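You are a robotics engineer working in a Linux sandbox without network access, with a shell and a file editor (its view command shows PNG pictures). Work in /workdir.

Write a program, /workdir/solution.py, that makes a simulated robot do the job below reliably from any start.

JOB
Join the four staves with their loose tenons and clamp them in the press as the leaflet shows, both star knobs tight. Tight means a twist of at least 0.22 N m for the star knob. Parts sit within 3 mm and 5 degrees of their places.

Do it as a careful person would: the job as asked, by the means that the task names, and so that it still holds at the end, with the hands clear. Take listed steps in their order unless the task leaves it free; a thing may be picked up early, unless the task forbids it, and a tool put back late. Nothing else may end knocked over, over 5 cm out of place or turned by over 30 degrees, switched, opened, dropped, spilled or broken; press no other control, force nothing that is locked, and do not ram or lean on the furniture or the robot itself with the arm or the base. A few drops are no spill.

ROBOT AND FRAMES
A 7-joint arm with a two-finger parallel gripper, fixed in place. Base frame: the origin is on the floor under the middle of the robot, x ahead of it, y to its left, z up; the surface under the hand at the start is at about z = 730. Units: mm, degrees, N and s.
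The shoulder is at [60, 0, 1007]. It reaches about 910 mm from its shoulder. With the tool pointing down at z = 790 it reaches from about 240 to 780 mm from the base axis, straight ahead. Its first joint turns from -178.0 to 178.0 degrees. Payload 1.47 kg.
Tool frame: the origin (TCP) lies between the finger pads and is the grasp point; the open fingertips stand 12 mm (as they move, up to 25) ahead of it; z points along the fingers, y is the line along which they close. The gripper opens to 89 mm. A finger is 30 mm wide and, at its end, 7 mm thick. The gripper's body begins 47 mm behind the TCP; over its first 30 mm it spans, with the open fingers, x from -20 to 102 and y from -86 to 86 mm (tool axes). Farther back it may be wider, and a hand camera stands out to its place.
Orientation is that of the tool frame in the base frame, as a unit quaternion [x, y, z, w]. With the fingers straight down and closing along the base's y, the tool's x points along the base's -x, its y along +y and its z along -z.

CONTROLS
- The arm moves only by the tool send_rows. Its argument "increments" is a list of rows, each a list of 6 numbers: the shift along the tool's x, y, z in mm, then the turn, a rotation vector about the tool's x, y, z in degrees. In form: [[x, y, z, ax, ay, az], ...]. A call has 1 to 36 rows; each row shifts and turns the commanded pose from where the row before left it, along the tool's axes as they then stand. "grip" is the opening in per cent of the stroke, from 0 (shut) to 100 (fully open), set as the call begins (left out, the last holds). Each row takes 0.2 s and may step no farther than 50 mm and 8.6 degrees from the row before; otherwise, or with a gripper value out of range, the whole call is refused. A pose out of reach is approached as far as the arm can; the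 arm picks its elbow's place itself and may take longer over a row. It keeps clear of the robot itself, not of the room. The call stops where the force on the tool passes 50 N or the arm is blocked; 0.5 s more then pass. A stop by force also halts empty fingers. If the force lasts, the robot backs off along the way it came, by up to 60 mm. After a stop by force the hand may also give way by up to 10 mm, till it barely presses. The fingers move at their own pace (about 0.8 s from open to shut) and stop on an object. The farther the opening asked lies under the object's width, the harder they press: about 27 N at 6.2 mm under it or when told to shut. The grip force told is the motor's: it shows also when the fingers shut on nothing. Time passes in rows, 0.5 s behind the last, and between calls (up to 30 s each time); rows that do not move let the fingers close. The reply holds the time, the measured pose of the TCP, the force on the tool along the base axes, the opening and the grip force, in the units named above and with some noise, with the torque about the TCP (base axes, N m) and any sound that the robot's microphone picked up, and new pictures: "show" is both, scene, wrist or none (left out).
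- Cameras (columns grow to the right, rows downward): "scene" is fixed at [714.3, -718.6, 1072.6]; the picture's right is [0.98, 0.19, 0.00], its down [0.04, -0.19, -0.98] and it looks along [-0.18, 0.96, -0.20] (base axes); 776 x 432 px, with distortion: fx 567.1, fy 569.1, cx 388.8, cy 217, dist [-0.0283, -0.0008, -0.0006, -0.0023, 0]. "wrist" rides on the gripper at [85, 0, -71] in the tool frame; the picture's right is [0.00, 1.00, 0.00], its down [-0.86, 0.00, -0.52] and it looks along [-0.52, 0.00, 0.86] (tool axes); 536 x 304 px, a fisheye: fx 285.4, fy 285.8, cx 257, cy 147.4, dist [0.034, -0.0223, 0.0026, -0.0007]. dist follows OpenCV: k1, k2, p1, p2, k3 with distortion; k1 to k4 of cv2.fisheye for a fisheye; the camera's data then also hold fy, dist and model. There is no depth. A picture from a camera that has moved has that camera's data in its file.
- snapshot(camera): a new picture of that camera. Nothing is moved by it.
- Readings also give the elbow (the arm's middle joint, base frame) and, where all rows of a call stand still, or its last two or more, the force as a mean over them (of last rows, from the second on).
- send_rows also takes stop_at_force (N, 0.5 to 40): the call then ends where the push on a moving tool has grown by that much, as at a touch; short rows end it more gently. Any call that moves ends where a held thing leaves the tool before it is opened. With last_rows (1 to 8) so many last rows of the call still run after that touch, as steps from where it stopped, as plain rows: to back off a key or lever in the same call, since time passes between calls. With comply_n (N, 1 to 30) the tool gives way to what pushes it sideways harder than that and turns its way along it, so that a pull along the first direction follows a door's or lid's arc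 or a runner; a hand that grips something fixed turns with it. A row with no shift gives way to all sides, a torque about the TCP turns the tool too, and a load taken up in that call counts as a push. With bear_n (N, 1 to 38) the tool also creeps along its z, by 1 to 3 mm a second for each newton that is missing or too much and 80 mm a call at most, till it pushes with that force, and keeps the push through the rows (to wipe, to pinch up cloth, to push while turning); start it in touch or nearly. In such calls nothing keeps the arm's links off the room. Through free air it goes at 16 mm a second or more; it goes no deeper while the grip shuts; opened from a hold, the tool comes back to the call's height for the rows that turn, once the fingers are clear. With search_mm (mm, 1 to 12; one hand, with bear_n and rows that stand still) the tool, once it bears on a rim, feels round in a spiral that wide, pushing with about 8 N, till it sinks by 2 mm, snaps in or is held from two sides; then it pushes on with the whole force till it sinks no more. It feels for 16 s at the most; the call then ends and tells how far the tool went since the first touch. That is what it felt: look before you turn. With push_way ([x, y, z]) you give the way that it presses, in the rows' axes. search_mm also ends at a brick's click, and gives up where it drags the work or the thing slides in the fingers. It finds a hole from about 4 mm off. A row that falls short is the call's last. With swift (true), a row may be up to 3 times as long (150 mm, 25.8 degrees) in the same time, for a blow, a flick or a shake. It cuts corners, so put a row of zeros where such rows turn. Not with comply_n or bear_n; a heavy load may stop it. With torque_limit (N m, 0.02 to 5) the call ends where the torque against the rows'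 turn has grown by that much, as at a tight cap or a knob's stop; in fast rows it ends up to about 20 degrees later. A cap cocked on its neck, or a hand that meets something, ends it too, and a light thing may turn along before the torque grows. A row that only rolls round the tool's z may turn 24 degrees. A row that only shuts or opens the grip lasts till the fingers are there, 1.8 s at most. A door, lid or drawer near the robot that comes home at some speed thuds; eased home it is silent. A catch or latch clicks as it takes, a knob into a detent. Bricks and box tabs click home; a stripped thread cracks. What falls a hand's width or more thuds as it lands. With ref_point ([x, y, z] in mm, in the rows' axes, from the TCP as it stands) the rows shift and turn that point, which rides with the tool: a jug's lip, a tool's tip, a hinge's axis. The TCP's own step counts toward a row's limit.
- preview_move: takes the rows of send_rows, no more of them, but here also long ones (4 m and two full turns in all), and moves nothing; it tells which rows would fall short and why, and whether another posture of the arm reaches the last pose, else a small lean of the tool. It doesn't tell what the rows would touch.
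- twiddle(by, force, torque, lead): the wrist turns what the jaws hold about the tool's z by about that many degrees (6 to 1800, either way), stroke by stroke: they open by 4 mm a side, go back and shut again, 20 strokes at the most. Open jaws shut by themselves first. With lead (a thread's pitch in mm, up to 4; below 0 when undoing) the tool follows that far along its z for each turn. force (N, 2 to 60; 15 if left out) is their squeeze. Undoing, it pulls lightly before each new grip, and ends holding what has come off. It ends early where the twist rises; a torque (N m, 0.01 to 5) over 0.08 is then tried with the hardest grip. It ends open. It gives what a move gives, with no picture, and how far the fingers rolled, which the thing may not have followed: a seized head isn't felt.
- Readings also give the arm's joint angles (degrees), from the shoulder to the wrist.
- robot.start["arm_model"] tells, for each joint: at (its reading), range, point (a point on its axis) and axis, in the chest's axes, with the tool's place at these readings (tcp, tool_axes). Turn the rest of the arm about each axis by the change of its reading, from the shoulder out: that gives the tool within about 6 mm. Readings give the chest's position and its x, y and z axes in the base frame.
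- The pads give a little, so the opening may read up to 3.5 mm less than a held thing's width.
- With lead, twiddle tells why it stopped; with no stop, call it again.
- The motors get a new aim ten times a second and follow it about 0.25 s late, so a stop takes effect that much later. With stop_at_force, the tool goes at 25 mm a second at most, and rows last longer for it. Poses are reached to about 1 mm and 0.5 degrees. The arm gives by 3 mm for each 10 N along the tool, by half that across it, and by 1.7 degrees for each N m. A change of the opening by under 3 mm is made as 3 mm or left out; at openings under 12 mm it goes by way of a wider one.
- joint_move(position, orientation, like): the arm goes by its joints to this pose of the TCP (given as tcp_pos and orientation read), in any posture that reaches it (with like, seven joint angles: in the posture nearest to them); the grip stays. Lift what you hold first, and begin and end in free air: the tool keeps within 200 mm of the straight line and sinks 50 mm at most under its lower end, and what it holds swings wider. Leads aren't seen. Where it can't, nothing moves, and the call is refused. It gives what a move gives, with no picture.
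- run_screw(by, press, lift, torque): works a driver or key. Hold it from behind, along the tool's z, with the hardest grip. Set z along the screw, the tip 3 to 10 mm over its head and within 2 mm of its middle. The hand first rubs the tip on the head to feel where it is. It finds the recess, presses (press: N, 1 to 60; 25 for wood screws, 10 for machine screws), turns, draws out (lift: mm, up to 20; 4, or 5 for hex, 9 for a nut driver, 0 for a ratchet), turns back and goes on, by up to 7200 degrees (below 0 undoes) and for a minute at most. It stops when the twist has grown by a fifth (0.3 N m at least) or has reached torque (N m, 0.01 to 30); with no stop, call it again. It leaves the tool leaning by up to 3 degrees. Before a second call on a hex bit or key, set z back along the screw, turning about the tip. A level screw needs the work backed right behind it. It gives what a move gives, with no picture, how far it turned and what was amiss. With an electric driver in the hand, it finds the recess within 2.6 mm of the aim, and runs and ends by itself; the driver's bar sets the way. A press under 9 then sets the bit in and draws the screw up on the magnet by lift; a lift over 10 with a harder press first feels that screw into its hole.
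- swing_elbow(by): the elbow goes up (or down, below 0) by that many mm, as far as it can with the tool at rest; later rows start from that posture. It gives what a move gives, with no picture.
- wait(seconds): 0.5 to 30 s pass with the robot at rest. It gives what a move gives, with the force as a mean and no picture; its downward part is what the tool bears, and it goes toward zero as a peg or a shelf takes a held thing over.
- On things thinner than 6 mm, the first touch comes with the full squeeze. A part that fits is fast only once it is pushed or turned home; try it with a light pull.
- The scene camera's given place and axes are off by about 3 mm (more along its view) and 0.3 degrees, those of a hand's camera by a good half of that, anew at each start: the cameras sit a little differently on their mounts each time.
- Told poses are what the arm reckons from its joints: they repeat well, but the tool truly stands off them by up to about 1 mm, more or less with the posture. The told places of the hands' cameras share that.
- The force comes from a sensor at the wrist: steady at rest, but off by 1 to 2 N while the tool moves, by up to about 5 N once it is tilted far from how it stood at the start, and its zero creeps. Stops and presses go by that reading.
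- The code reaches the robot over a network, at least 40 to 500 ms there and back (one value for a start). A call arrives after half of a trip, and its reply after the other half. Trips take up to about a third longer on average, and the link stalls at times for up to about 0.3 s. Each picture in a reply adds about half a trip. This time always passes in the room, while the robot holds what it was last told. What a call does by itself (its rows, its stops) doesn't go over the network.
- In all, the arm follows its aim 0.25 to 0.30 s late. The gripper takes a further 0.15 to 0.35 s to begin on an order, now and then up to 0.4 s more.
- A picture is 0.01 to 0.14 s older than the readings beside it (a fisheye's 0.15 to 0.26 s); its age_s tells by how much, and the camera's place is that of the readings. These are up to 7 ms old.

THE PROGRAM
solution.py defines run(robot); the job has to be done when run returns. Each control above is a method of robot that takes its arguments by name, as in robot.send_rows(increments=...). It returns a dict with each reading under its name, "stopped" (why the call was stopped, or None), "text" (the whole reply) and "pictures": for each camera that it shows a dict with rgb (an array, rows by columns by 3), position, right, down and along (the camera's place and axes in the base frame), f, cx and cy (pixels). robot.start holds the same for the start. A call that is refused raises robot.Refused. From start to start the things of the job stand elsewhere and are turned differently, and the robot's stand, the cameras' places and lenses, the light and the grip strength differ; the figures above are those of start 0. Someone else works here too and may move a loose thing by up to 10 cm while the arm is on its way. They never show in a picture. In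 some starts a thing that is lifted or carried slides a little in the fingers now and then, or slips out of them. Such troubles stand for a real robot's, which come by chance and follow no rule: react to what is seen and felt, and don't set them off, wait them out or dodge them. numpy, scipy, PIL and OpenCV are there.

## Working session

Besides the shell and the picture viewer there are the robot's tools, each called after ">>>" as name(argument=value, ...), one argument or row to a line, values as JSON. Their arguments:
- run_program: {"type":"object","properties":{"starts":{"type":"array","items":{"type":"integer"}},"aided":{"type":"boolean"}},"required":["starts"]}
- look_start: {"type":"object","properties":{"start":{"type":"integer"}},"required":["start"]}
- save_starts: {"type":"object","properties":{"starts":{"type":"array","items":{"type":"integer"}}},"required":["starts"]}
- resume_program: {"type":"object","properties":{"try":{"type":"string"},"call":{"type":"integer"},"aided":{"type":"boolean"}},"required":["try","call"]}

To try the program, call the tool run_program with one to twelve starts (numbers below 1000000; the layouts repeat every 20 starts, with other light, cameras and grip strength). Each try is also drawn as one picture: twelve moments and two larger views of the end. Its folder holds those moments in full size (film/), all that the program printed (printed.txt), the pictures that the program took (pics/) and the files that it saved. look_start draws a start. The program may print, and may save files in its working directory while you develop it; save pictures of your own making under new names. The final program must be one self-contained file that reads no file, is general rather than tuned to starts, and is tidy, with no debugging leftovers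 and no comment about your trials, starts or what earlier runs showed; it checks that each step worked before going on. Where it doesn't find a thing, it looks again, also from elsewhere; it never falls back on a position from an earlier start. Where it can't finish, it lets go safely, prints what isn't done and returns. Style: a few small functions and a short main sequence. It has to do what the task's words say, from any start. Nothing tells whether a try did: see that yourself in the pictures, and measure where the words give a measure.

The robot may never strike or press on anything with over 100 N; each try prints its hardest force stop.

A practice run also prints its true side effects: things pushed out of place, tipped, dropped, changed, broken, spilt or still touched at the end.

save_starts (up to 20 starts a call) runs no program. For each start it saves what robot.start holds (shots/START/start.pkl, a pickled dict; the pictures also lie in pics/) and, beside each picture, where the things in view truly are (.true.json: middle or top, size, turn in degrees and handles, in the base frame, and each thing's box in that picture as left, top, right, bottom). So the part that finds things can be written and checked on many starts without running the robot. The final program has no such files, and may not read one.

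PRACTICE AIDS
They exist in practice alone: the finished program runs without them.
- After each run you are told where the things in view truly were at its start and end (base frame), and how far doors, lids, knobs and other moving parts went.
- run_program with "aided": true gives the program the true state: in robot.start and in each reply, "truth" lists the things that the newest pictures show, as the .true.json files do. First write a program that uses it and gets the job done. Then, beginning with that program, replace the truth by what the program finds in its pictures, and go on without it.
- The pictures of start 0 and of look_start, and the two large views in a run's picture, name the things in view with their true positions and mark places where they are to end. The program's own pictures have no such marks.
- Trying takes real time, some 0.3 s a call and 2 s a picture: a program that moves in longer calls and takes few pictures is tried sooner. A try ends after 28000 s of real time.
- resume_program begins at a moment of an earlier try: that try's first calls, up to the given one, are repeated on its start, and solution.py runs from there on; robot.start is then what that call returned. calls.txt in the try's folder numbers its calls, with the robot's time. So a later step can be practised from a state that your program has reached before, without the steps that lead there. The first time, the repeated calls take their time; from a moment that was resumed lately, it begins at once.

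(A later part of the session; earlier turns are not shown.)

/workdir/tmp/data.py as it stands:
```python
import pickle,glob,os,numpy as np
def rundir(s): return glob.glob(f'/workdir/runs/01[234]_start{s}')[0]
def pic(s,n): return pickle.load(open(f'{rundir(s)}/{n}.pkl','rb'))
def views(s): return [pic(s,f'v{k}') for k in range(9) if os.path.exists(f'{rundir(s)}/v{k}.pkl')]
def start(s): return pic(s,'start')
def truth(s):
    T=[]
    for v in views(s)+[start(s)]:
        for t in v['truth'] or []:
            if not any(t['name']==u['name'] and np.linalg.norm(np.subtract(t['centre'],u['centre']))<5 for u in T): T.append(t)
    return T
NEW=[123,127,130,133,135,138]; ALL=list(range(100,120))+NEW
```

```bash
cd /workdir && cat src/d_*.py src/e_*.py
```

```text
# ---------------------------------------------------------------- finding things

TABLE_HEIGHT = 730
COLOUR_AXES = np.float32([[1 / 3, 1 / 3, 1 / 3], [1, -1, 0], [0, 1, -1]])


def score_of(entry):
    return entry[0]


def best_of(scored):
    return max(scored, key=score_of)[1]


def room(points, things, upward=4):
    """How far each point stays from the things; a gap above a thing counts `upward` times."""
    gaps = np.full(len(points), 1e3)
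    for thing in things:
        local = apply(inv(thing.pose), points)
        for middle, size in thing.shape.boxes:
            outside = np.maximum(np.abs(local - middle) - np.divide(size, 2), 0) * [1, 1, upward]
            gaps = np.minimum(gaps, norm(outside, axis=1))
    return gaps


def colour_map(views, colour, plane, span, cell):
    """A grid over a rectangle of a plane, and how well the views agree that it has this colour (0 to 1)."""
    points = apply(plane, np.dstack(np.meshgrid(*(np.arange(-side / 2, side / 2, cell) for side in span), [0])))
    total, weights = np.log(0.1) * 0.02, 0.02
    for view in views:
        seen = np.float32(apply(inv(view.camera), points))
        off = (np.log(view.sample(seen)) @ COLOUR_AXES.T - colour) / np.float32([0.25, 0.06, 0.06])
        likeness = np.log(0.1 + np.exp(-0.5 * (off ** 2).sum(2)))
        weight = np.isfinite(likeness) * (400 / norm(seen, axis=2)) ** 4
        total, weights = total + np.nan_to_num(likeness) * weight, weights + weight
    return points, np.float32(np.exp(total / weights) - 0.1)


def stand_out(picture, outline):
    """How far a face of this outline (in cells) would stand out from its surroundings, at each cell."""
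    half = int(np.abs(outline).max()) + 7
    face = np.zeros((2 * half + 1,) * 2, np.float32)
    cv2.fillPoly(face, [np.int32(16 * (outline + half))], 1, shift=4)
    rim = cv2.dilate(face, np.ones((9, 9))) - cv2.dilate(face, np.ones((3, 3)))
    inside, around = (cv2.filter2D(picture, -1, k / k.sum()) for k in (face, rim))
    return inside * (1 - around) ** 2


def spots(views, colour, outline, plane, span, allowed=lambda points: True, cell=3):
    """The likeliest places of a face with this colour and outline in a rectangle of a plane, as (score, pose)."""
    points, picture = colour_map(views, colour, plane, span, cell)
    length, width = np.ptp(outline, axis=0)
    yaws = [0] if length < 1.2 * width else np.arange(0, 180, 3)
    scores = np.array([stand_out(picture, outline @ frame(yaw=-yaw)[:2, :2] / cell) for yaw in yaws])
    best = (scores.max(0).ravel() * allowed(points.reshape(-1, 3))).reshape(picture.shape)
    enough = max(0.05, 0.4 * best.max())
    for _ in range(8):
        score, (column, row) = cv2.minMaxLoc(best)[1::2]
        if score > enough:
            yield score, rigid(plane[:3, :3], points[row, column]) @ frame(yaw=yaws[scores[:, row, column].argmax()])
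        cv2.circle(best, (column, row), int(max(length / 3, 30) / cell), 0, -1)


def ground(points, things):
    """The height of the upright things under each point."""
    heights = np.zeros(len(points))
    for thing in things:
        local = apply(inv(thing.pose), points)
        for middle, size in thing.shape.boxes if tilt(thing.pose) < 5 else ():
            over = np.all(np.abs(local - middle)[:, :2] < np.divide(size[:2], 2) - 2, axis=1)
            heights = np.maximum(heights, over * (thing.pose[2, 3] + middle[2] + size[2] / 2))
    return heights


def set_down(shape, middle, level):
    """The pose of a shape whose middle has this place and turn, once it has sunk onto a level or onto levels per point."""
    pose = middle @ frame(z=shape.height / 2)
    return raised(pose, np.max(level - apply(pose, shape.points())[:, 2]))


def ring_guesses(shape, spot, others):
    """The ways in which a spacer or a knob may rest at a spot: flat, leaning, on its rim or on its back."""
    ways = [(0, 0)] + [(yaw, lean) for yaw in range(0, 360, 30) for lean in (44, 90)]
    phases = {0: (0,), 44: (0,), 90: (0,)}
    if shape is SHAPES["knob"]:
        ways, phases = ways + [(0, 180)], {0: (0, 20, 40), 44: (0, 30), 90: (30,), 180: (0, 20, 40)}
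    levels = np.unique(ground(apply(spot, np.c_[circle(shape.length + 8), np.zeros(16)]), others))
    return [set_down(shape, spot @ frame(yaw=yaw, pitch=lean) @ frame(yaw=phase), level)
            for yaw, lean in ways for phase in phases[lean] for level in levels[:2]]


def bar_guesses(shape, spot, roll, others):
    """The ways in which an oblong thing may rest near a spot: level, or with one end up on something."""
    def on_ground(middle):
        return set_down(shape, middle, ground(apply(middle @ frame(z=shape.height / 2), shape.points()), others))

    leans = np.arange(-15, 16, 1.5) if shape.long and shape.bite else (0,)
    reach = np.array([-8, 0, 8]) * (1 if shape.length > 100 else 0.4)
    return [min((on_ground(spot @ frame(x, 0.6 * y, pitch=lean, roll=roll)) for lean in leans),
                key=lambda pose: pose[2, 3] - pose[2, 2] * shape.height / 2) for x, y in product(reach, reach)]


def lies_flat(pose):
    return np.abs(pose[2, :3]).max() > np.cos(np.radians(1.2))


def refit(views, shape, guess):
    """(share of edges met, pose) of a thing near a guess; what lies flat stays so."""
    up = np.abs(guess[2, :3]).round()
    spread = np.r_[4 - 3.9 * up, 0.001 + 8 * up] if lies_flat(guess) else [4, 4, 4, 6, 6, 8]
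    return fit(views, shape, guess, spread)[:2]


def nearest(views, pose, count=3):
    return sorted(views, key=lambda view: apart(view.camera, pose))[:count]


def find(views, name, others, around=None, lifts=(0,)):
    """(share of edges met, pose) of a thing that is none of the others, anywhere by the mat or around a pose.

    lifts: how far above the mat it may lie.
    """
    shape, mat = SHAPES[name], others[0]
    plane, span = mat.pose @ frame(0, 90, -4), (1200, 660)
    if around is not None:
        plane[:2, 3], span = around[:2, 3], (shape.length + 300,) * 2
    postures = [(0, shape.outline, shape.height)]
    if shape.bite and not shape.round:
        postures.append((90, rectangle(shape.length, shape.height), shape.width))

    def allowed(points):
        free = [room(points + [0, 0, rise], others[1:], 1) > 0.4 * shape.width for rise in (6, 90)]
        free += [norm((points - twin.pose[:3, 3])[:, :2], axis=1) > shape.width for twin in others if twin.name == name]
        return np.all(free, axis=0) & (apply(inv(mat.pose), points)[:, 1] > -200)

    found = [(0, (0, None))]
    for (roll, outline, height), lift in product(postures, lifts):
        for score, spot in spots(views, shape.colour, outline, raised(plane, height + lift), span, allowed):
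            for guess in ring_guesses(shape, spot, others) if shape.round else bar_guesses(shape, spot, roll, others):
                met, pose = refit(nearest(views, spot), shape, guess)
                points = apply(pose, shape.points())
                rests = abs(np.min(points[:, 2] - ground(points, others))) < 3 and lies_flat(guess) == lies_flat(pose)
                if rests and allowed(points.mean(0)[None])[0]:
                    found.append((met * score ** 0.3 * (1 if lies_flat(pose) else 0.9), (met, pose)))
    return best_of(found)


def brightness(view, points):
    """The log brightness of points against the mat's; nan where the view does not show them."""
    return np.log(view.sample(apply(inv(view.camera), points)[None])[0]).mean(1)


def fills_hole(views, tenon):
    """Whether a tenon stands at this pose; if not, its dark hole shows."""
    return any(brightness(view, apply(tenon, np.outer([0, -7, -15], [0, 0, 1]))).min() > -0.18 for view in views)


def darkness_of_holes(views, shape, pose):
    """How well a stave's mortises show where this pose would have them."""
    total = 0
    for view, (quarter, holes) in product(views, ((0, shape.holes), (2, shape.holes_below))):
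        face = pose @ shape.face(quarter)
        for hole in holes:
            points = apply(face, np.r_[hole.mean(0), 0] + np.outer([0, -18, 18], [1, 0, 0]))
            (inside, *beside), ray = brightness(view, points), view.camera[:3, 3] - points[0]
            weight = max(unit(ray) @ face[:3, 2] - 0.2, 0) * (400 / norm(ray)) ** 2
            total += weight * np.nan_to_num(0.82 - np.exp(inside - np.mean(beside)))
    return total


def find_mat(views):
    """The mat, with its y pointing away from the robot."""
    shape, fits = SHAPES["mat"], []
    for _, spot in spots(views, shape.colour, shape.outline, frame(300, 0, TABLE_HEIGHT + shape.height), (1600, 2000), cell=10):
        spot = spot @ frame(yaw=180 * (spot[:2, 1] @ spot[:2, 3] < 0))
        fits += [fit(views, shape, spot @ frame(x, y, yaw=yaw), [15, 15, 0.3, 0.001, 0.001, 3], (12, 8, 5, 3, 2))
                 for x, y, yaw in product((-12, 0, 12), (-8, 8), (-1.5, 1.5))]
    expect(fits, "the mat is not in sight")
    return Thing("mat", best_of(fits))


def find_leaflet(views, mat):
    """The leaflet that leans behind the mat, found by where its paper begins: a list of one thing, or none."""
    shape = SHAPES["leaflet"]
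    points, paper = colour_map(views, shape.colour, mat.pose @ frame(0, 240, -8), (1400, 240), 3)
    strip = cv2.blur(paper, (int(shape.length / 3), 6), borderType=cv2.BORDER_CONSTANT)
    score, (column, row) = cv2.minMaxLoc(strip[6:] - 2 * strip[:-6])[1::2]
    foot = rigid(mat.pose[:3, :3], points[row + 3, column])
    fits = [fit(views, shape, foot @ frame(x, roll=63) @ frame(y=shape.width / 2), [20, 3, 5, 0.3, 0.1, 1], (10, 7, 5, 3, 2))
            for x in range(-30, 31, 15)]
    return [Thing("leaflet", best_of(fits))] if score > 0.08 else []


# ---------------------------------------------------------------- the arm and its hand

SHOULDER = np.array([60, 0, 0])
STROKE = 89
STILL = [0.0] * 6


def fingertip(opening):
    return 25 - 13 * (opening / STROKE) ** 3


@cache
def hand_points(opening):
    """Points that fill the fingers, their links, the gripper's body and the camera, in the tool's frame."""
    gap, tip = opening / 2, fingertip(opening)
    half = [((-15, 15), (gap, gap + 7), (tip - 13, tip)), ((-15, 15), (gap, gap + 14), (-12, tip - 13)),
            ((-15, 15), (gap, gap + 20), (-22, -12)), ((-15, 15), (gap, gap + 32), (-32, -20)),
            ((-15, 15), (0, 52 + 0.39 * opening), (-75, -32)), ((-35, 35), (0, 50), (-150, -45)),
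            ((-56, -35), (0, 18), (-120, -82)), ((72, 108), (0, 18), (-100, -62))]
    points = np.concatenate([lattice(*spans) for spans in half])
    return np.r_[points, points * [1, -1, 1]]


class Arm:
    """The robot, with its latest readings, the pose it was last told, and the part in its hand."""

    def __init__(self, robot):
        self.robot, self.model = robot, {key: np.array(value) for key, value in robot.start["arm_model"].items()}
        self.chest = rigid(np.transpose(robot.start["chest axes"]), robot.start["chest position"])
        self.mount, self.part, self.hold = np.eye(4), None, None
        self.read(robot.start)
        self.aim = self.pose

    def read(self, reply):
        self.pose = rigid(Rotation.from_quat(reply["orientation"]).as_matrix(), reply["tcp_pos"])
        self.opening, self.squeezing = reply["opening"], reply["finger_force"] > 5
        self.angles, self.stopped = np.array(reply["joint angles"]), reply["stopped"] or ""
        if self.stopped:
            self.aim = self.pose
        if self.part and ("left the tool" in self.stopped or self.opening < 3):
            part, self.part = self.part, None
            if norm((self.pose - part.pose)[:2, 3]) > 40:
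                part.pose, part.base = self.pose @ inv(self.hold), None
            raise Trouble(f"the {part.name} slipped out of the fingers")

    def call(self, control, **arguments):
        try:
            self.read(getattr(self.robot, control)(**arguments))
        except self.robot.Refused as refusal:
            self.aim = self.pose
            raise Trouble(f"a move was refused: {refusal}") from refusal

    def load(self):
        """Points that fill the held part, in the tool's frame."""
        return apply(inv(self.hold), self.part.shape.points()) if self.part else np.zeros((0, 3))

    def chain(self, angles):
        """The tool's pose at these joint angles, and a point and the direction of each joint's axis."""
        pose, points, axes = self.chest, [], []
        for point, axis, turn in zip(self.model["point"], self.model["axis"], angles - self.model["at"]):
            points.append(apply(pose, point))
            axes.append(pose[:3, :3] @ axis)
            spin = cv2.Rodrigues(axis * np.radians(turn))[0]
            pose = pose @ rigid(spin, point - spin @ point)
        return pose @ rigid(self.model["tool_axes"].T, self.model["tcp"]), np.array(points), np.array(axes)

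    def solve(self, goal):
        """Joint angles for a pose, with the elbow up and well short of stretched; None if there are none."""
        azimuth = heading(goal[:3, 3] - SHOULDER)
        angles = np.array([azimuth, 10, 0, 100, 0, 60, (azimuth - heading(goal[:, 1]) + 90) % 360 - 180])
        free, (low, high) = [0, 1, 3, 4, 5, 6], self.model["range"].T
        for _ in range(25):
            pose, points, axes = self.chain(angles)
            error = np.r_[(goal - pose)[:3, 3], 200 * cv2.Rodrigues(goal[:3, :3] @ pose[:3, :3].T)[0].ravel()]
            if norm(error) < 0.5:
                angles[6] = (angles[6] + 180) % 360 - 180
                return angles if angles[3] > 36 and np.all((low + 3 < angles) & (angles < high - 3)) else None
            slopes = np.c_[np.cross(axes, pose[:3, 3] - points), 200 * axes][free]
            step = np.degrees(np.linalg.solve(slopes @ slopes.T + 25 * np.eye(6), slopes @ error))
            angles[free] += step * min(1, 20 / np.abs(step).max())
        return None

    def send(self, rows, **options):
        self.call("send_rows", increments=np.array(rows).tolist(), **options)

    def glide(self, *poses, step=50, turn=8, **options):
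        """Go through the poses in straight lines, in one call."""
        rows = []
        for pose in poses:
            change = to_row(inv(self.aim) @ pose)
            count = int(max(norm(change[:3]) / step, norm(change[3:]) / turn)) + 1
            way = [from_row(change * index / count) for index in range(count + 1)]
            rows += [to_row(inv(here) @ there) for here, there in zip(way, way[1:])]
            self.aim = pose
        self.send(rows + [STILL], **options)

    def go(self, *poses, **options):
        """Glide through free air and make sure of the last pose."""
        self.glide(*poses, **options)
        if not self.stopped and apart(self.pose, poses[-1]) > 1.5:
            self.aim = self.pose
            self.glide(poses[-1], **options)
        expect(not self.stopped and apart(self.pose, poses[-1]) < 4, "the hand was held up on its way")

    def swing(self, goal):
        """Go by the joints, high over the table."""
        angles = self.solve(goal)
        expect(angles is not None, "a place is out of reach")
        turn = Rotation.from_matrix(goal[:3, :3]).as_quat()
        self.aim = goal
        self.call("joint_move", position=goal[:3, 3].tolist(), orientation=turn.tolist(), like=angles.tolist())
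        expect(apart(self.pose, goal) < 10, "the arm was held up on its way")

    def grip(self, opening):
        self.send([STILL], grip=min(100, 100 * opening / STROKE))

    def look(self):
        self.call("wait", seconds=0.5)
        finger = lattice((-17, 17), (self.opening / 2 - 1, self.opening / 2 + 22), (-45, fingertip(self.opening) + 2))
        hidden = [apply(self.pose, finger * [1, side, 1]) for side in (1, -1)]
        if self.part:
            hidden.append(apply(self.pose, self.load() * [1, 1.2, 1]))
        return View(self.robot.snapshot(camera="wrist")["pictures"]["wrist"], hidden, self.mount)
```

```bash
cd /workdir && cat src/f_*.py src/g_*.py
```

```text
# ---------------------------------------------------------------- planning grasps

TRAVEL_HEIGHT = 1025
STRAIGHT_LIFT = 60
RELEASE = 14
# The ways to put a part down, as (pitch, roll), the handiest first. From a lean it drops flat.
POSTURES = {"spacer": [(0, 0), (30, 0), (90, 0)], "knob": [(0, 0), (10, 0), (48, 0), (90, 0)],
            "bar": [(0, 0), (0, 51), (0, 90)], "tenon": [(0, 0), (0, 90)], "stave": [(0, 0), (90, 0), (0, 90)]}


class Grasp(NamedTuple):
    """hold is the tool's pose in the frame of the face it comes from; the jaws close along that frame's y."""
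    cost: float
    face: np.ndarray
    hold: np.ndarray
    width: float
    opening: float


@cache
def grasps(shape):
    """The ways to take a part between the fingers, the plainest first."""
    if shape.round:
        faces, leans = product((0, 2), range(0, 360, 30)), (0, 10, -10, 20, -20, 30, -30, 45, 55, 65, 75)
        ways = list(product(leans, (0, 7, -7), (0,), (1, 0.7)))
    elif shape.long:
        faces, leans = product(range(4), (0, 180)), (0, 8, -8, 16, -16, 24, 32, 45)
        ways = list(product(leans, (0, 20, 40), (0, 8, -8), (1,)))
    else:
        faces, leans = [*product((0, 2), (0, 180)), *product((1, 3), (90, 270))], (0, 8, -8, 16, -16, 24, 32, 45, 55, 62)
        ways = list(product(leans, (0, 9), (0,), (1,)))
    found = []
    for quarter, twist in faces:
        face = shape.face(quarter) @ frame(yaw=twist)
        _, width, thickness = np.ptp(apply(inv(face), shape.points()), axis=0).round()
        for lean, shift, roll, depth in ways:
            side = -1 if lean < 0 else 1
            corner = frame(side * max(-2, 15 - abs(lean) / 3) + shift, 0, -min(shape.bite * depth, thickness - 1), roll=roll)
            hold = corner @ frame(pitch=180 + lean) @ frame(15 * side, 0, -fingertip(width))
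            cost = abs(lean) / 4 + 25 * abs(shift) / shape.length + abs(roll) + 20 * (1 - depth)
            cost += 30 * (shape.round and width > shape.width + 2)
            found += [Grasp(cost, face, hold, width, width + 22), Grasp(cost + 4, face, hold, width, width + 11)]
    return sorted(found, key=lambda grasp: grasp.cost)


def settled(face, hold):
    """The tool's pose in the part's frame, once the jaws have centred the part and turned its sides flat."""
    return face @ frame(hold[0, 3], 0, hold[2, 3], pitch=np.degrees(np.arctan2(hold[0, 2], hold[2, 2])))


def alike(part, pose):
    """A pose of a part, and the others that will do as well."""
    sides = [pose, pose @ part.shape.face(2)] if part.name in EITHER_WAY_UP else [pose]
    return [side @ frame(yaw=yaw) for side in sides for yaw in range(0, 360, 30 if part.shape.round else 180)]


def resting_poses(part, things):
    """For each posture of a part, its poses on the freest spots of the mat in easy reach."""
    mat, shape = things[0], part.shape
    places = apply(mat.pose, lattice((-380, 380), (-110, 110), (0, 0), spacing=20)[::2])
    strain = np.abs(norm((places - SHOULDER)[:, :2], axis=1) - 470) / 8
    for pitch, roll in POSTURES.get(part.name, POSTURES["stave"]):
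        poses = []
        for yaw in range(0, 1 if shape.round and not pitch else 360, 30):
            pose = set_down(shape, frame(yaw=heading(mat.pose[:, 0]) + yaw, pitch=pitch, roll=roll), 0)
            points = places[:, None] + apply(pose, shape.points()[::7])
            free = room(points.reshape(-1, 3), things[1:], 1).reshape(len(places), -1).min(1)
            ease = np.where(free > 12, np.minimum(free, 100) - strain, -np.inf)
            poses.append((ease.max(), frame(*places[ease.argmax()]) @ pose))
        poses.sort(key=score_of, reverse=True)
        yield [same for ease, pose in poses if ease > -np.inf for same in alike(part, pose)]


def drawn_in(arm, pose):
    """The pose, moved toward the robot as far as it takes to reach it."""
    inward = unit((SHOULDER - pose[:3, 3])[:2])
    poses = (frame(*inward * shift) @ pose for shift in range(0, 300, 20))
    return next((near for near in poses if arm.solve(near) is not None), pose)


def way_up(arm, tool, load):
    """Poses that lead from the tool's up to where hand and load clear everything on the table."""
    rise = TRAVEL_HEIGHT - apply(tool, np.r_[hand_points(0), load])[:, 2].min()
    heights = np.linspace(STRAIGHT_LIFT, max(rise, STRAIGHT_LIFT), 4)
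    return [raised(tool, STRAIGHT_LIFT)] + [drawn_in(arm, raised(tool, height)) for height in heights[1:]]


def crowding(arm, tool, points, things):
    """How close things come to the arm and to points that ride on the tool; infinite if there is no room."""
    points = apply(tool, points)
    if points[:, 2].min() < TABLE_HEIGHT - 3 or (angles := arm.solve(tool)) is None:
        return np.inf
    joints = arm.chain(angles)[1]
    limbs = np.r_[np.linspace(joints[3], joints[5], 8), np.linspace(joints[6], apply(tool, np.array([0, 0, -247])), 4)]
    from_robot = norm((points - SHOULDER)[:, :2], axis=1).min() - 80
    gap = min(room(points, things).min(), room(limbs, things, 1).min() - 58, from_robot)
    return np.inf if gap < 2 else max(0, 30 / gap - 3) + max(0, 52 - angles[3]) / 4


def awkwardness(arm, tool, opening, part, hold, things):
    """The cost of taking or leaving a part with the tool at a pose, the way up from there included."""
    hand = hand_points(opening)
    cost = crowding(arm, tool, hand, things)
    if cost < np.inf:
        load = apply(inv(hold), part.shape.points())
        first, *rest = way_up(arm, tool, load)
        loaded = hand if part.shape.round or part.name == "bar" else np.r_[hand, load]
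        cost += max(crowding(arm, first, hand, things), *(crowding(arm, pose, loaded, things) for pose in rest))
    return cost


def slants(poses, hold):
    """For each pose of a part, the cost of the tool's slant: it should point down, with its jaws closing level."""
    _, across, down, _ = (np.reshape(poses, (-1, 4, 4))[:, 2] @ hold).T
    lean = np.degrees(np.arccos(np.clip(-down, -1, 1)))
    return np.where((lean < 72) & (np.abs(across) < 0.7), 40 * np.abs(across) + np.maximum(lean - 45, 0), np.inf).round()


def easiest_goal(arm, part, hold, width, goals, things):
    """(cost, pose) of the goal at which a held part is left most easily."""
    best = np.inf, None
    for slant, goal in sorted(zip(slants(goals, hold), goals), key=score_of)[:30]:
        if slant + 0.5 < score_of(best):
            best = min(best, (slant + awkwardness(arm, goal @ hold, width + RELEASE, part, hold, things), goal), key=score_of)
    return best


def easiest_grasp(arm, part, goals, things, limit=120):
    """The grasp with which a part is best taken and brought to one of the goals; None if none costs less than the limit."""
    best = None
    for grasp in grasps(part.shape):
        hold, held = grasp.face @ grasp.hold, settled(grasp.face, grasp.hold)
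        cost, least_more = grasp.cost + slants(part.pose, hold)[0], slants(goals, held).min(initial=np.inf)
        if cost + least_more < limit:
            cost += awkwardness(arm, part.pose @ hold, grasp.opening, part, hold, things)
        if cost + least_more < limit:
            cost += score_of(easiest_goal(arm, part, held, grasp.width, goals, things))
            if cost < limit:
                limit, best = cost, grasp
    return best


# ---------------------------------------------------------------- looking around

LOOSE = ["block", "walnut", "maple", "cherry", "bar", "beech", "spacer", "spacer", "knob", "knob"]
SEEN, SURE = 0.33, 0.55
LIFTS = (0, 22, 44)


def named(things, name):
    return next(thing for thing in things if thing.name == name)


def besides(things, thing):
    return [other for other in things if other is not thing and other.base is not thing]


def place_at(things, thing, pose):
    """Note where a thing is now; what sits in or on it has gone along."""
    riders = [rider for rider in things if rider.base is thing]
    if riders and pose[:3, 0] @ thing.pose[:3, 0] < 0:
        pose = pose @ frame(yaw=180)
    for rider in riders:
        rider.pose = pose @ inv(thing.pose) @ rider.pose
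    thing.pose = pose


def sighting(views, things, thing):
    """(share of edges met, pose) of a thing, with whatever sits on it, near where it is thought to be."""
    riders = [(rider.shape, inv(thing.pose) @ rider.pose) for rider in things if rider.base is thing]
    return refit(views, thing.shape.joined(*riders), thing.pose)


def correct(views, things, thing):
    """Take a thing's exact pose from a close look. Returns whether it was seen where expected."""
    met, pose = sighting(views, things, thing)
    if there := met > SEEN and apart(pose, thing.pose) < 8:
        place_at(things, thing, pose)
    return there


def look_down(arm, azimuth, radius):
    low = frame(*SHOULDER[:2], 900, azimuth) @ frame(np.clip(radius, 330, 610), yaw=-90, pitch=210)
    arm.swing(way_up(arm, low, arm.load())[-1])
    return arm.look()


def sweep(arm, radius):
    """Views along an arc over the table, to both sides as far as the mat goes."""
    views, start = [], heading(arm.pose[:3, 3] - SHOULDER)
    step = -20 if start > 0 else 20
    for azimuths in (np.arange(start, 8 * step, step), np.arange(start - step, -8 * step, -step)):
        for azimuth in azimuths:
            views.append(look_down(arm, azimuth, radius))
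            if not views[-1].shows_mat and any(view.shows_mat for view in views):
                break
    return views


def look_at(arm, pose, sides=(40, -100)):
    """Views of a place from above, taken so far to its sides."""
    offset = pose[:2, 3] - SHOULDER[:2]
    return [look_down(arm, heading(offset) + np.degrees(side / max(330, norm(offset))), norm(offset)) for side in sides]


def seek(arm, name, others, views, met, pose):
    """The pose of a thing, given the best match so far. While in doubt, look closer, then over the whole table."""
    for radius in (560, 400, None):
        if met < SURE and pose is not None:
            views += look_at(arm, pose)
            met, pose = find(views[-2:], name, others, pose, LIFTS)
        if met < SURE and radius:
            views += sweep(arm, radius)
            met, pose = find(views, name, others, None, LIFTS)
    expect(met > SEEN, f"the {name} is nowhere to be seen")
    return pose


def locate(arm, things, thing):
    """Look at a thing where it was, and for it if it has gone. Of a stave, also see which way up it is."""
    others, shape, views = besides(things, thing), thing.shape, look_at(arm, thing.pose)
    match = (0, None) if shape.round else sighting(views, things, thing)
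    if score_of(match) < SURE:
        match = max(match, find(views, thing.name, others, thing.pose), key=score_of)
    pose = seek(arm, thing.name, others, views, *match)
    if thing.name in STAVES:
        if abs(pose[2, 2]) < 0.5:
            views += [view for side in (170, -170) for view in look_at(arm, pose @ frame(z=side), (-30,))]
        if darkness_of_holes(views, shape, pose @ shape.face(2)) > darkness_of_holes(views, shape, pose) + 0.05:
            pose = pose @ shape.face(2)
    place_at(things, thing, pose)
    return views


def calibrate(arm, press):
    """Find how the camera sits on its mount from views of the press from both ends, far and near."""
    views = []
    for end in (press.pose, press.pose @ frame(yaw=180)):
        high, level, low = end @ frame(30, 0, 268, pitch=210), end @ frame(0, 0, 268, pitch=180), end @ frame(0, 0, 100, pitch=180)
        if arm.solve(low) is not None:
            for pose in (high, level):
                arm.swing(drawn_in(arm, pose))
                views.append(arm.look())
            expect(refit(views[-2:], press.shape, press.pose)[0] > SEEN, "the press is not where it was seen")
            arm.go(low)
            views.append(arm.look())
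            arm.go(drawn_in(arm, level))
    met, pose, mount = fit(views, press.shape, press.pose, [5, 5, 2, 0.01, 0.01, 2, 2, 2, 2, 0.2, 0.2, 0.2], (8, 6, 4, 3, 2, 2, 2))
    expect(met > 0.45, "the views of the press do not agree")
    press.pose, arm.mount = pose, mount


def survey(arm, things):
    """Find everything on the table."""
    arm.mount = np.eye(4)
    views = sweep(arm, 500)
    mat = find_mat(views)
    things[:] = [mat, *find_leaflet(views, mat)]
    for name in ["press"] + LOOSE:
        things.append(Thing(name, seek(arm, name, things, views, *find(views, name, things))))
        if name == "press":
            calibrate(arm, things[-1])
            for view in views:
                view.camera = view.camera @ arm.mount
            mat.pose[2, 3] = things[-1].pose[2, 3] - things[-1].shape.height
            mat.pose = refit(views, mat.shape, mat.pose)[1]
    block = named(things, "block")
    things += [Thing("tenon", block.pose @ socket, block) for socket in SOCKETS]


def watch_press(arm, things):
    """See from beside the press, past whatever is in the hand, whether it has been moved."""
    press, poses = named(things, "press"), []
    for end in (press.pose, press.pose @ frame(yaw=180)):
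        aside = -130 * np.sign(end[:2, 1] @ end[:2, 3])
        poses.append(way_up(arm, end @ frame(-70, aside, pitch=180), arm.load())[-1])
    arm.swing(min(poses, key=lambda pose: (arm.solve(pose) is None, -pose[:3, 0] @ arm.pose[:3, 0])))
    met, pose = sighting([arm.look()], things, press)
    if met < SEEN:
        locate(arm, things, press)
    elif apart(pose @ frame(ROD_X), press.pose @ frame(ROD_X)) + apart(pose @ frame(-ROD_X), press.pose @ frame(-ROD_X)) > 7:
        place_at(things, press, pose)
```

```bash
cd /workdir && cat src/h_*.py; cat tmp/dev.py; cat tmp/build.py; cat tmp/lib.py
```

```text
# ---------------------------------------------------------------- handling the parts

HOVER = 90
THREAD_PITCH, THREAD_TRAVEL = 1.25, 8
CLOSING_TORQUE = 0.35


def descend(arm, tool, **options):
    """Come down from the travelling height to hover over a pose of the tool."""
    way = way_up(arm, tool, arm.load())
    hover = way[0] if arm.part else drawn_in(arm, raised(tool, HOVER))
    if arm.part and arm.part.shape.long and arm.pose[:3, 2] @ tool[:3, 2] < 0.8:
        arm.go(drawn_in(arm, raised(arm.pose, STRAIGHT_LIFT)))
    arm.swing(way[-1])
    arm.go(*(pose for pose in way[-2::-1] if pose[2, 3] > hover[2, 3]), hover, **options)


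def ascend(arm):
    if apply(arm.pose, np.r_[hand_points(0), arm.load()])[:, 2].min() < TRAVEL_HEIGHT - 20:
        arm.go(*way_up(arm, arm.pose, arm.load()))


def close_on(arm, things, part, grasp):
    """Check the part's place from close by, and shut the fingers on it. Returns the tool's pose in its frame."""
    descend(arm, part.pose @ grasp.face @ grasp.hold, grip=100 * grasp.opening / STROKE)
    landmark = part.base if part.name == "tenon" and part.base else part
    expect(correct([arm.look()], things, landmark), f"the {landmark.name} is not where it was seen")
    tool = part.pose @ grasp.face @ grasp.hold
    arm.go(raised(tool, 40))
    arm.glide(tool, step=5, stop_at_force=8)
    expect(apart(arm.pose, tool) < 3, f"the fingers were held up over the {part.name}")
    arm.grip(0)
    expect(abs(arm.opening - grasp.width) < 3, f"the fingers did not close on the {part.name} properly")
    return settled(grasp.face, inv(part.pose @ grasp.face) @ arm.pose)


def take(arm, things, part, grasp):
    arm.hold, arm.part = close_on(arm, things, part, grasp), part
    arm.glide(raised(arm.pose, 20), step=7)
    ascend(arm)
    part.base = None


def carry(arm, things, goals):
    """Bring the held part over the handiest of some goals. Returns that goal, or None if the hand fits at none."""
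    part = arm.part
    goal = easiest_goal(arm, part, arm.hold, round(arm.opening), goals, besides(things, part))[1]
    if goal is not None:
        part.pose = goal
        descend(arm, goal @ arm.hold)
    return goal


def let_go(arm):
    """Open the fingers, draw them back and rise until the part shows below them."""
    arm.part = None
    arm.grip(arm.opening + RELEASE)
    back = arm.pose @ frame(z=-25)
    arm.go(back, raised(back, 35), drawn_in(arm, raised(back, HOVER - 25)))


def set_aside(arm, things):
    """Put the held part down on the mat, in the handiest posture that the hold allows."""
    part = arm.part
    expect(any(carry(arm, things, goals) is not None for goals in resting_poses(part, besides(things, part))),
           f"there is no place to put the {part.name} down")
    arm.glide(raised(part.pose @ arm.hold, -6), step=4, stop_at_force=5)
    let_go(arm)
    ascend(arm)


def seat(arm, tool):
    """Lower the held part until the tool has this pose; where it lands on a rim, feel for the way in."""
    arm.glide(raised(tool, -4), step=4, stop_at_force=8)
    for width in (4, 4, 6):
        start = arm.pose
        if (start - tool)[2, 3] > 2:
            arm.send([STILL] * 3, bear_n=12, search_mm=width, push_way=(-start[2, :3]).tolist())
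            if (start - arm.pose)[2, 3] < 2 < (arm.pose - tool)[2, 3]:
                arm.glide(raised(arm.pose, 3), raised(start, 3))
                arm.glide(raised(start, -3), step=2, stop_at_force=8)
    expect(abs((arm.pose - tool)[2, 3]) < 3 and apart(arm.pose, tool) < 10, f"the {arm.part.name} did not go in")


def goal_of(things, step):
    return named(things, "press").pose @ frame(step.x, 0, step.z)


def confirm(views, things, part, step):
    """Whether a part is seen in its place in the press; if so, it belongs to the press from now on."""
    press = named(things, "press")
    correct(views, things, press)
    goal = goal_of(things, step)
    if part.name == "knob":
        goal = frame(*goal[:3, 3], heading(part.pose[:, 0]))
    met, pose = refit(views, part.shape, goal)
    if fills_hole(views, goal) if part.name == "tenon" else met > SEEN and apart(pose, goal) < 3.5:
        part.pose, part.base = goal, press
    return part.base is press


def install(arm, things, part, step):
    """Fit the held part, let go of it and see that it sits in its place."""
    watch_press(arm, things)
    goal = carry(arm, things, alike(part, goal_of(things, step)))
    expect(goal is not None, f"the hand cannot bring the {part.name} to its place")
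    if not part.shape.long:
        offset = inv(goal_of(things, step)) @ goal
        correct([arm.look()], things, named(things, "press"))
        goal = goal_of(things, step) @ offset
        arm.go(raised(goal @ arm.hold, 45))
    seat(arm, goal @ arm.hold)
    let_go(arm)
    views = [arm.look()]
    ascend(arm)
    expect(confirm(views, things, part, step), f"the {part.name} does not sit in its place")


def rearrange(arm, things, part):
    """Move a part that lies awkwardly, so that it lies handier."""
    others = besides(things, part)
    choices = (easiest_grasp(arm, part, goals, others) for goals in resting_poses(part, others))
    grasp = next(filter(None, choices), None)
    expect(grasp, f"the hand cannot get at the {part.name}")
    take(arm, things, part, grasp)
    set_aside(arm, things)


def assemble(arm, things, step):
    """Fetch the part of a step and fit it."""
    press = named(things, "press")
    loose = [thing for thing in things if thing.name == step.part and thing.base is not press]
    part = min(loose, key=lambda thing: apart(thing.pose, goal_of(things, step)))
    if apart(part.pose, goal_of(things, step)) < 45:
        locate(arm, things, press)
        if confirm(look_at(arm, part.pose), things, part, step):
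            return
    for _ in range(5):
        if not part.base or not fills_hole(locate(arm, things, part.base), part.pose):
            part.base = None
            locate(arm, things, part)
        goals = alike(part, goal_of(things, step)) if tilt(part.pose) < 15 or not part.shape.round else []
        if grasp := easiest_grasp(arm, part, goals, besides(things, part), 40):
            take(arm, things, part, grasp)
            return install(arm, things, part, step)
        rearrange(arm, things, part)
    raise Trouble(f"the {part.name} does not come to lie handily")


def tighten(arm, things, step):
    """Turn a knob down its rod, stroke by stroke, until it resists with the closing torque."""
    watch_press(arm, things)
    knob = min((thing for thing in things if thing.name == "knob"), key=lambda thing: apart(thing.pose, goal_of(things, step)))
    plain = [(arm.solve(knob.pose @ grasp.face @ grasp.hold), grasp) for grasp in grasps(knob.shape) if grasp.cost == 0]
    hold = close_on(arm, things, knob, min(plain, key=lambda pair: np.inf if pair[0] is None else pair[0][6])[1])
    for _ in range(12):
        start, count = arm.angles[6], 3 * int((170 - arm.angles[6]) / 60)
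        arm.send([[0, 0, 1, 0, 0, 0]] + [[0, 0, THREAD_PITCH / 18, 0, 0, 20]] * count + [STILL], torque_limit=CLOSING_TORQUE)
        sunk, tight = THREAD_PITCH * (arm.angles[6] - start) / 360, "torque" in arm.stopped
        knob.pose = frame(*knob.pose[:3, 3] - [0, 0, sunk], heading((arm.pose @ inv(hold))[:, 0]))
        arm.grip(knob.shape.length + RELEASE)
        if tight:
            break
        arm.send([[0, 0, -1, 0, 0, 0]] + [[0, 0, 0, 0, 0, -20]] * count + [STILL])
        arm.grip(0)
    ascend(arm)
    expect(tight and (goal_of(things, step) - knob.pose)[2, 3] > THREAD_TRAVEL - 3, "a knob is not down and tight yet")


def free_hand(arm, things):
    """Bring the hand up, empty; a part that it holds is put down on the mat."""
    if arm.squeezing and not arm.part:
        arm.grip(arm.opening + RELEASE)
    ascend(arm)
    if arm.part:
        set_aside(arm, things)


def persevere(arm, things, task, *details):
    """Carry out a task, taking it up again after trouble. Returns whether it is done."""
    for _ in range(8):
        try:
            free_hand(arm, things)
            task(arm, things, *details)
            return True
        except Trouble as trouble:
            print(trouble)
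    with suppress(Trouble):
        free_hand(arm, things)
    return False


def run(robot):
    arm, things = Arm(robot), []
    tasks = [(survey,), *((assemble, step) for step in JOB), *((tighten, step) for step in JOB[-2:] * 2)]
    while tasks and persevere(arm, things, *tasks[0]):
        tasks.pop(0)
    for task, *steps in tasks:
        print("not done:", task.__name__, *(step.part for step in steps))


# ================================================================ DEV ONLY
import pickle, time, traceback, builtins
np.set_printoptions(precision=1, suppress=True, linewidth=200)
_LOG = open("log.txt", "w")
_NAME = {'walnut stave':'walnut','maple stave':'maple','cherry stave':'cherry','beech stave':'beech','clamp bar':'bar','nylon spacer':'spacer','star knob':'knob','panel press':'press','tenon block':'block','loose tenon':'tenon'}
class _S: arm = None; things = None; n = 0; truth = None; call = 0; t = 0; depth = 0
def log(*a): builtins.print(*a, file=_LOG, flush=True)
def print(*a): log("PRINT", *a); builtins.print(f"[{_S.call}]", *a)
def _p(pose): return f"{pose[:3,3]} y{heading(pose[:,0]):.1f} t{tilt(pose):.1f}"
def _true(name, pose):
    c = apply(pose, np.array([0, 0, -SHAPES[name].height / 2]))
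    ts = [t for t in _S.truth or [] if _NAME.get(t['name']) == name]
    if not ts: return "T-"
    t = min(ts, key=lambda t: norm(c - t['centre']))
    return f"T{t['centre']} y{t['yaw']} t{t['tilt']} d(local){pose[:3,:3].T @ (t['centre'] - c)}"
class _Proxy:
    def __init__(s, robot): s._r = robot; s.start = robot.start; s.Refused = robot.Refused; pickle.dump(robot.start, open("start.pkl", "wb"))
    def __getattr__(s, name):
        def call(**k):
            _S.call += 1
            try: o = getattr(s._r, name)(**k)
            except Exception as e: log(_S.call, name, "EXC", e); raise
            if o.get("truth") is not None: _S.truth = o["truth"]
            if name == "snapshot":
                a = _S.arm; pic = dict(o["pictures"][k["camera"]]); pic.update(tool=a.pose, opening=a.opening, truth=o.get("truth"), mount=a.mount, hold=a.hold if a.part else None, held=a.part and a.part.name, tcp=a.pose[:3,3], R=a.pose[:3,:3])
                pickle.dump(pic, open(f"s{_S.call:04d}.pkl", "wb")); log(f"  {_S.call} snap", *([a.part.name, _true(a.part.name, a.pose @ inv(a.hold))] if a.part else []))
            else:
                ex = [l for l in o['text'].split('\n') if l and l.split(':')[0] not in ('time','tcp_pos','orientation','ft_force','moment','opening','finger_force','joint angles','elbow','chest position','chest axes',"joints allow a turn about the tool's z of", "stopped")]
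                opts = {x: y for x, y in k.items() if x not in ('increments', 'position', 'orientation', 'like', 'seconds', 'push_way')}
                err = np.array(o['tcp_pos']) - _S.arm.aim[:3, 3] if _S.arm else ''
                if name != "wait" or ex: log(f"  {_S.call} {name[:4]}{len(k.get('increments', '')) or ''} {opts or ''} t{o['time']:.0f} {o['tcp_pos']} e{err} F{o['ft_force']} M{o['moment']} op{o['opening']} J3 {o['joint angles'][2]} J7 {o['joint angles'][6]}", o['stopped'] or '', *ex)
            return o
        return call
def _wrap(name, say):
    f = globals()[name]
    def g(*a, **k):
        t0 = time.process_time()
        r = f(*a, **k); s = say(r, *a, **k)
        if s: log(f"{name}: {s} ({time.process_time()-t0:.1f}s)")
        return r
    globals()[name] = g
def _enter(name, say):
    f = globals()[name]
    def g(*a, **k):
        log(f"> {name} {say(*a, **k)} @call {_S.call}"); return f(*a, **k)
    globals()[name] = g
_shape_name = lambda shape: next(n for n, s in SHAPES.items() if s.colour is shape.colour)
_find0 = find
def find(*a, **k):
    _S.depth += 1
    try: return _find0(*a, **k)
    finally: _S.depth -= 1
_wrap("find", lambda r, views, name, *a: f"{name} " + ("None" if r[1] is None else f"met {r[0]:.2f} " + _p(r[1]) + " " + _true(name, r[1])))
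_wrap("refit", lambda r, views, shape, guess: not _S.depth and f"{_shape_name(shape)} met {r[0]:.2f} {_p(r[1])} moved {to_row(inv(guess) @ r[1])[[0,1,2,5]]} {_true(_shape_name(shape), r[1])}")
_wrap("easiest_grasp", lambda r, arm, part, *a: "None" if r is None else f"cost {r.cost:.1f} face {r.face[:3,2].round()} lean {180-tilt(r.hold):.0f} at {r.hold[:3,3]} open {r.opening:.0f}")
_wrap("calibrate", lambda r, arm, press: f"{to_row(arm.mount).round(2).tolist()} {_p(press.pose)} {_true('press', press.pose)}")
_wrap("darkness_of_holes", lambda r, *a: abs(r) < 0.1 and f"{r:.2f}")
_enter("locate", lambda arm, things, thing: thing.name)
_enter("seat", lambda arm, tool: f"{arm.part.name} tool goal {tool[:3,3]}")
_enter("set_aside", lambda *a: "")
_persevere0 = persevere
def persevere(arm, things, task, *a):
    log(f"==== {task.__name__} {a} @call {_S.call}")
    pickle.dump((arm.mount, [(t.name, t.pose, things.index(t.base) if t.base else None) for t in things]), open(f"state{_S.call:04d}.pkl", "wb"))
    return _persevere0(arm, things, task, *a)
_init0 = Arm.__init__
def _init(s, robot): _init0(s, robot); _S.arm = s
Arm.__init__ = _init
_run0 = run
def run(robot):
    try: _run0(_Proxy(robot)); log("END")
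    except Exception as e: log(traceback.format_exc()); builtins.print("CRASH", _S.call, repr(e))
import sys,glob
s=''.join(open(f).read() for f in sorted(glob.glob('/workdir/src/[a-z]_*.py')))
for f in sys.argv[1:]: s+=open(f'/workdir/tmp/{f}.py').read()
open('/workdir/solution.py','w').write(s); compile(s,'s','exec'); print(s.count('\n'),'lines')
import sys,glob; sys.path.insert(0,'/workdir/tmp')
from data import *
exec(''.join(open(f).read() for f in sorted(glob.glob('/workdir/src/[a-z]_*.py'))))
np.set_printoptions(precision=2,suppress=True,linewidth=200)
NAME={'walnut stave':'walnut','maple stave':'maple','cherry stave':'cherry','beech stave':'beech','clamp bar':'bar','nylon spacer':'spacer','star knob':'knob','panel press':'press','tenon block':'block','loose tenon':'tenon','striped board parts board':'mat','striped board leaflet':'leaflet'}
def tpose(t):
    z=782 if t['name']=='panel press' else t['foot_top_z'][1]
    if t['tilt']>10: z=t['centre'][2]
    return frame(*t['centre'][:2],z,t['yaw'])
def toolof(c): return rigid(c['R'],c['tcp'])
def fingers(c):
    w=c['opening']/2; g=np.array(list(product(np.linspace(-17,17,3),(-1,22),np.linspace(-45,15+max(0,(89-2*w)/4),5))))
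    return [apply(toolof(c),(g+[0,w,0])*[1,s,1]) for s in(1,-1)]
def camof(c): return rigid(np.transpose([c[k] for k in('right','down','along')]),c['position'])
def OV(c,hid,mount):
    v=View(c,camof(c)@mount)
    for h in hid: v.hide(h)
    return v
def V(c): return OV(c,fingers(c),np.eye(4))
def draw(c,items,mount=np.eye(4),k=3,crop=None):
    v=OV(c,[],np.eye(4)); im=cv2.resize(c['rgb'],None,fx=k,fy=k,interpolation=cv2.INTER_CUBIC); im=(255*(im/255)**.7).astype(np.uint8)
    for shape,pose in items:
        M=inv(v.camera@mount if norm(mount[:3,3])<20 else c['tool']@mount)@pose; P,T,A,B=shape.edges.transpose(1,0,2); r=P-inv(M)[:3,3]; seen=np.minimum((r*A).sum(1),(r*B).sum(1))<0
        q=(v.pixels(apply(M,P[seen]))+.5)*k-.5
        for x,y in q: cv2.circle(im,(int(x*16),int(y*16)),16,(255,0,0),-1,cv2.LINE_AA,4)
    if crop:
        x,y=q.mean(0).astype(int); im=cv2.getRectSubPix(im,(crop,crop),(float(x),float(y)))
    return im
def save(ims,n=3,f='a'):
    ims=list(ims)
    while len(ims)%n: ims.append(ims[0]*0)
    cv2.imwrite(f'/workdir/tmp/{f}.png',np.vstack([np.hstack(ims[i:i+n]) for i in range(0,len(ims),n)])[:,:,::-1])
_M={}
def mountof(s):
    if s not in _M:
        P0=tpose([t for t in truth(s) if t['name']=='panel press'][0])
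        vs=[V(pic(s,n)) for n in('c00','c01','c02','c10','c11','c12')] if s in NEW else [V(c) for c in views(s)]
        _M[s]=fit(vs,SHAPES['press'],P0,[5,5,2,.01,.01,2,2,2,2,.2,.2,.2] if s in NEW else [.7,.7,.5,.01,.01,.1,2,2,2,.2,.2,.2],(8,6,4,3,2,2,2))[2]
    return _M[s]
def VM(s,c):
    v=V(c); v.camera=v.camera@mountof(s); return v
def snap(run,n): return pickle.load(open(f'/workdir/runs/{run}/s{n:04d}.pkl','rb'))
def snaps(run): return sorted(int(f[-8:-4]) for f in glob.glob(f'/workdir/runs/{run}/s[0-9]*.pkl'))
def state(run,n):
    k=max(int(f[-8:-4]) for f in glob.glob(f'/workdir/runs/{run}/state*.pkl') if int(f[-8:-4])<n)
    mount,L=pickle.load(open(f'/workdir/runs/{run}/state{k:04d}.pkl','rb')); th=[Thing(l[0],l[1]) for l in L]
    for t,l in zip(th,L): t.base=th[l[2]] if l[2] is not None else None
    return th
_RM={}
def runmount(run):
    if run not in _RM:
        ns=snaps(run); m=snap(run,ns[-1])['mount']
        if norm(m[:3,3])<20:
            P=named(state(run,130),'press').pose
            cs=[c for c in(snap(run,n) for n in ns if n<60) if norm(apply(inv(P),c['tool'][:3,3])[:2]*[1,6])<40]
            m0=inv(cs[0]['tool'])@camof(cs[0])
            m=m0@fit([VS(c,m0) for c in cs],SHAPES['press'],P,[5,5,2,.01,.01,2,3,3,3,.3,.3,.3],(8,6,4,3,2,2,2))[2]
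        _RM[run]=m
    return _RM[run]
def VS(c,mount=None,load=True):
    w=c['opening']; finger=lattice((-17,17),(w/2-1,w/2+22),(-45,fingertip(w)+2)); hid=[apply(c['tool'],finger*[1,s,1]) for s in(1,-1)]
    if c['held'] and load: hid.append(apply(c['tool'],apply(inv(c['hold']),SHAPES[c['held']].points())*[1,1.2,1]))
    v=View(c,c['tool']@(c['mount'] if mount is None else mount))
    for h in hid: v.hide(h)
    return v
def tr(c,name,pose):
    ts=[t for t in c['truth'] if NAME.get(t['name'])==name]
    if not ts: return None
    m=apply(pose,np.array([0,0,-SHAPES[name].height/2])); t=min(ts,key=lambda t:norm(m-t['centre']))
    d=pose[:3,:3].T@(t['centre']-m)
    if name=='press': d[2]-=93
    return np.r_[d,(t['yaw']-heading(pose[:,0])+90)%180-90]
```

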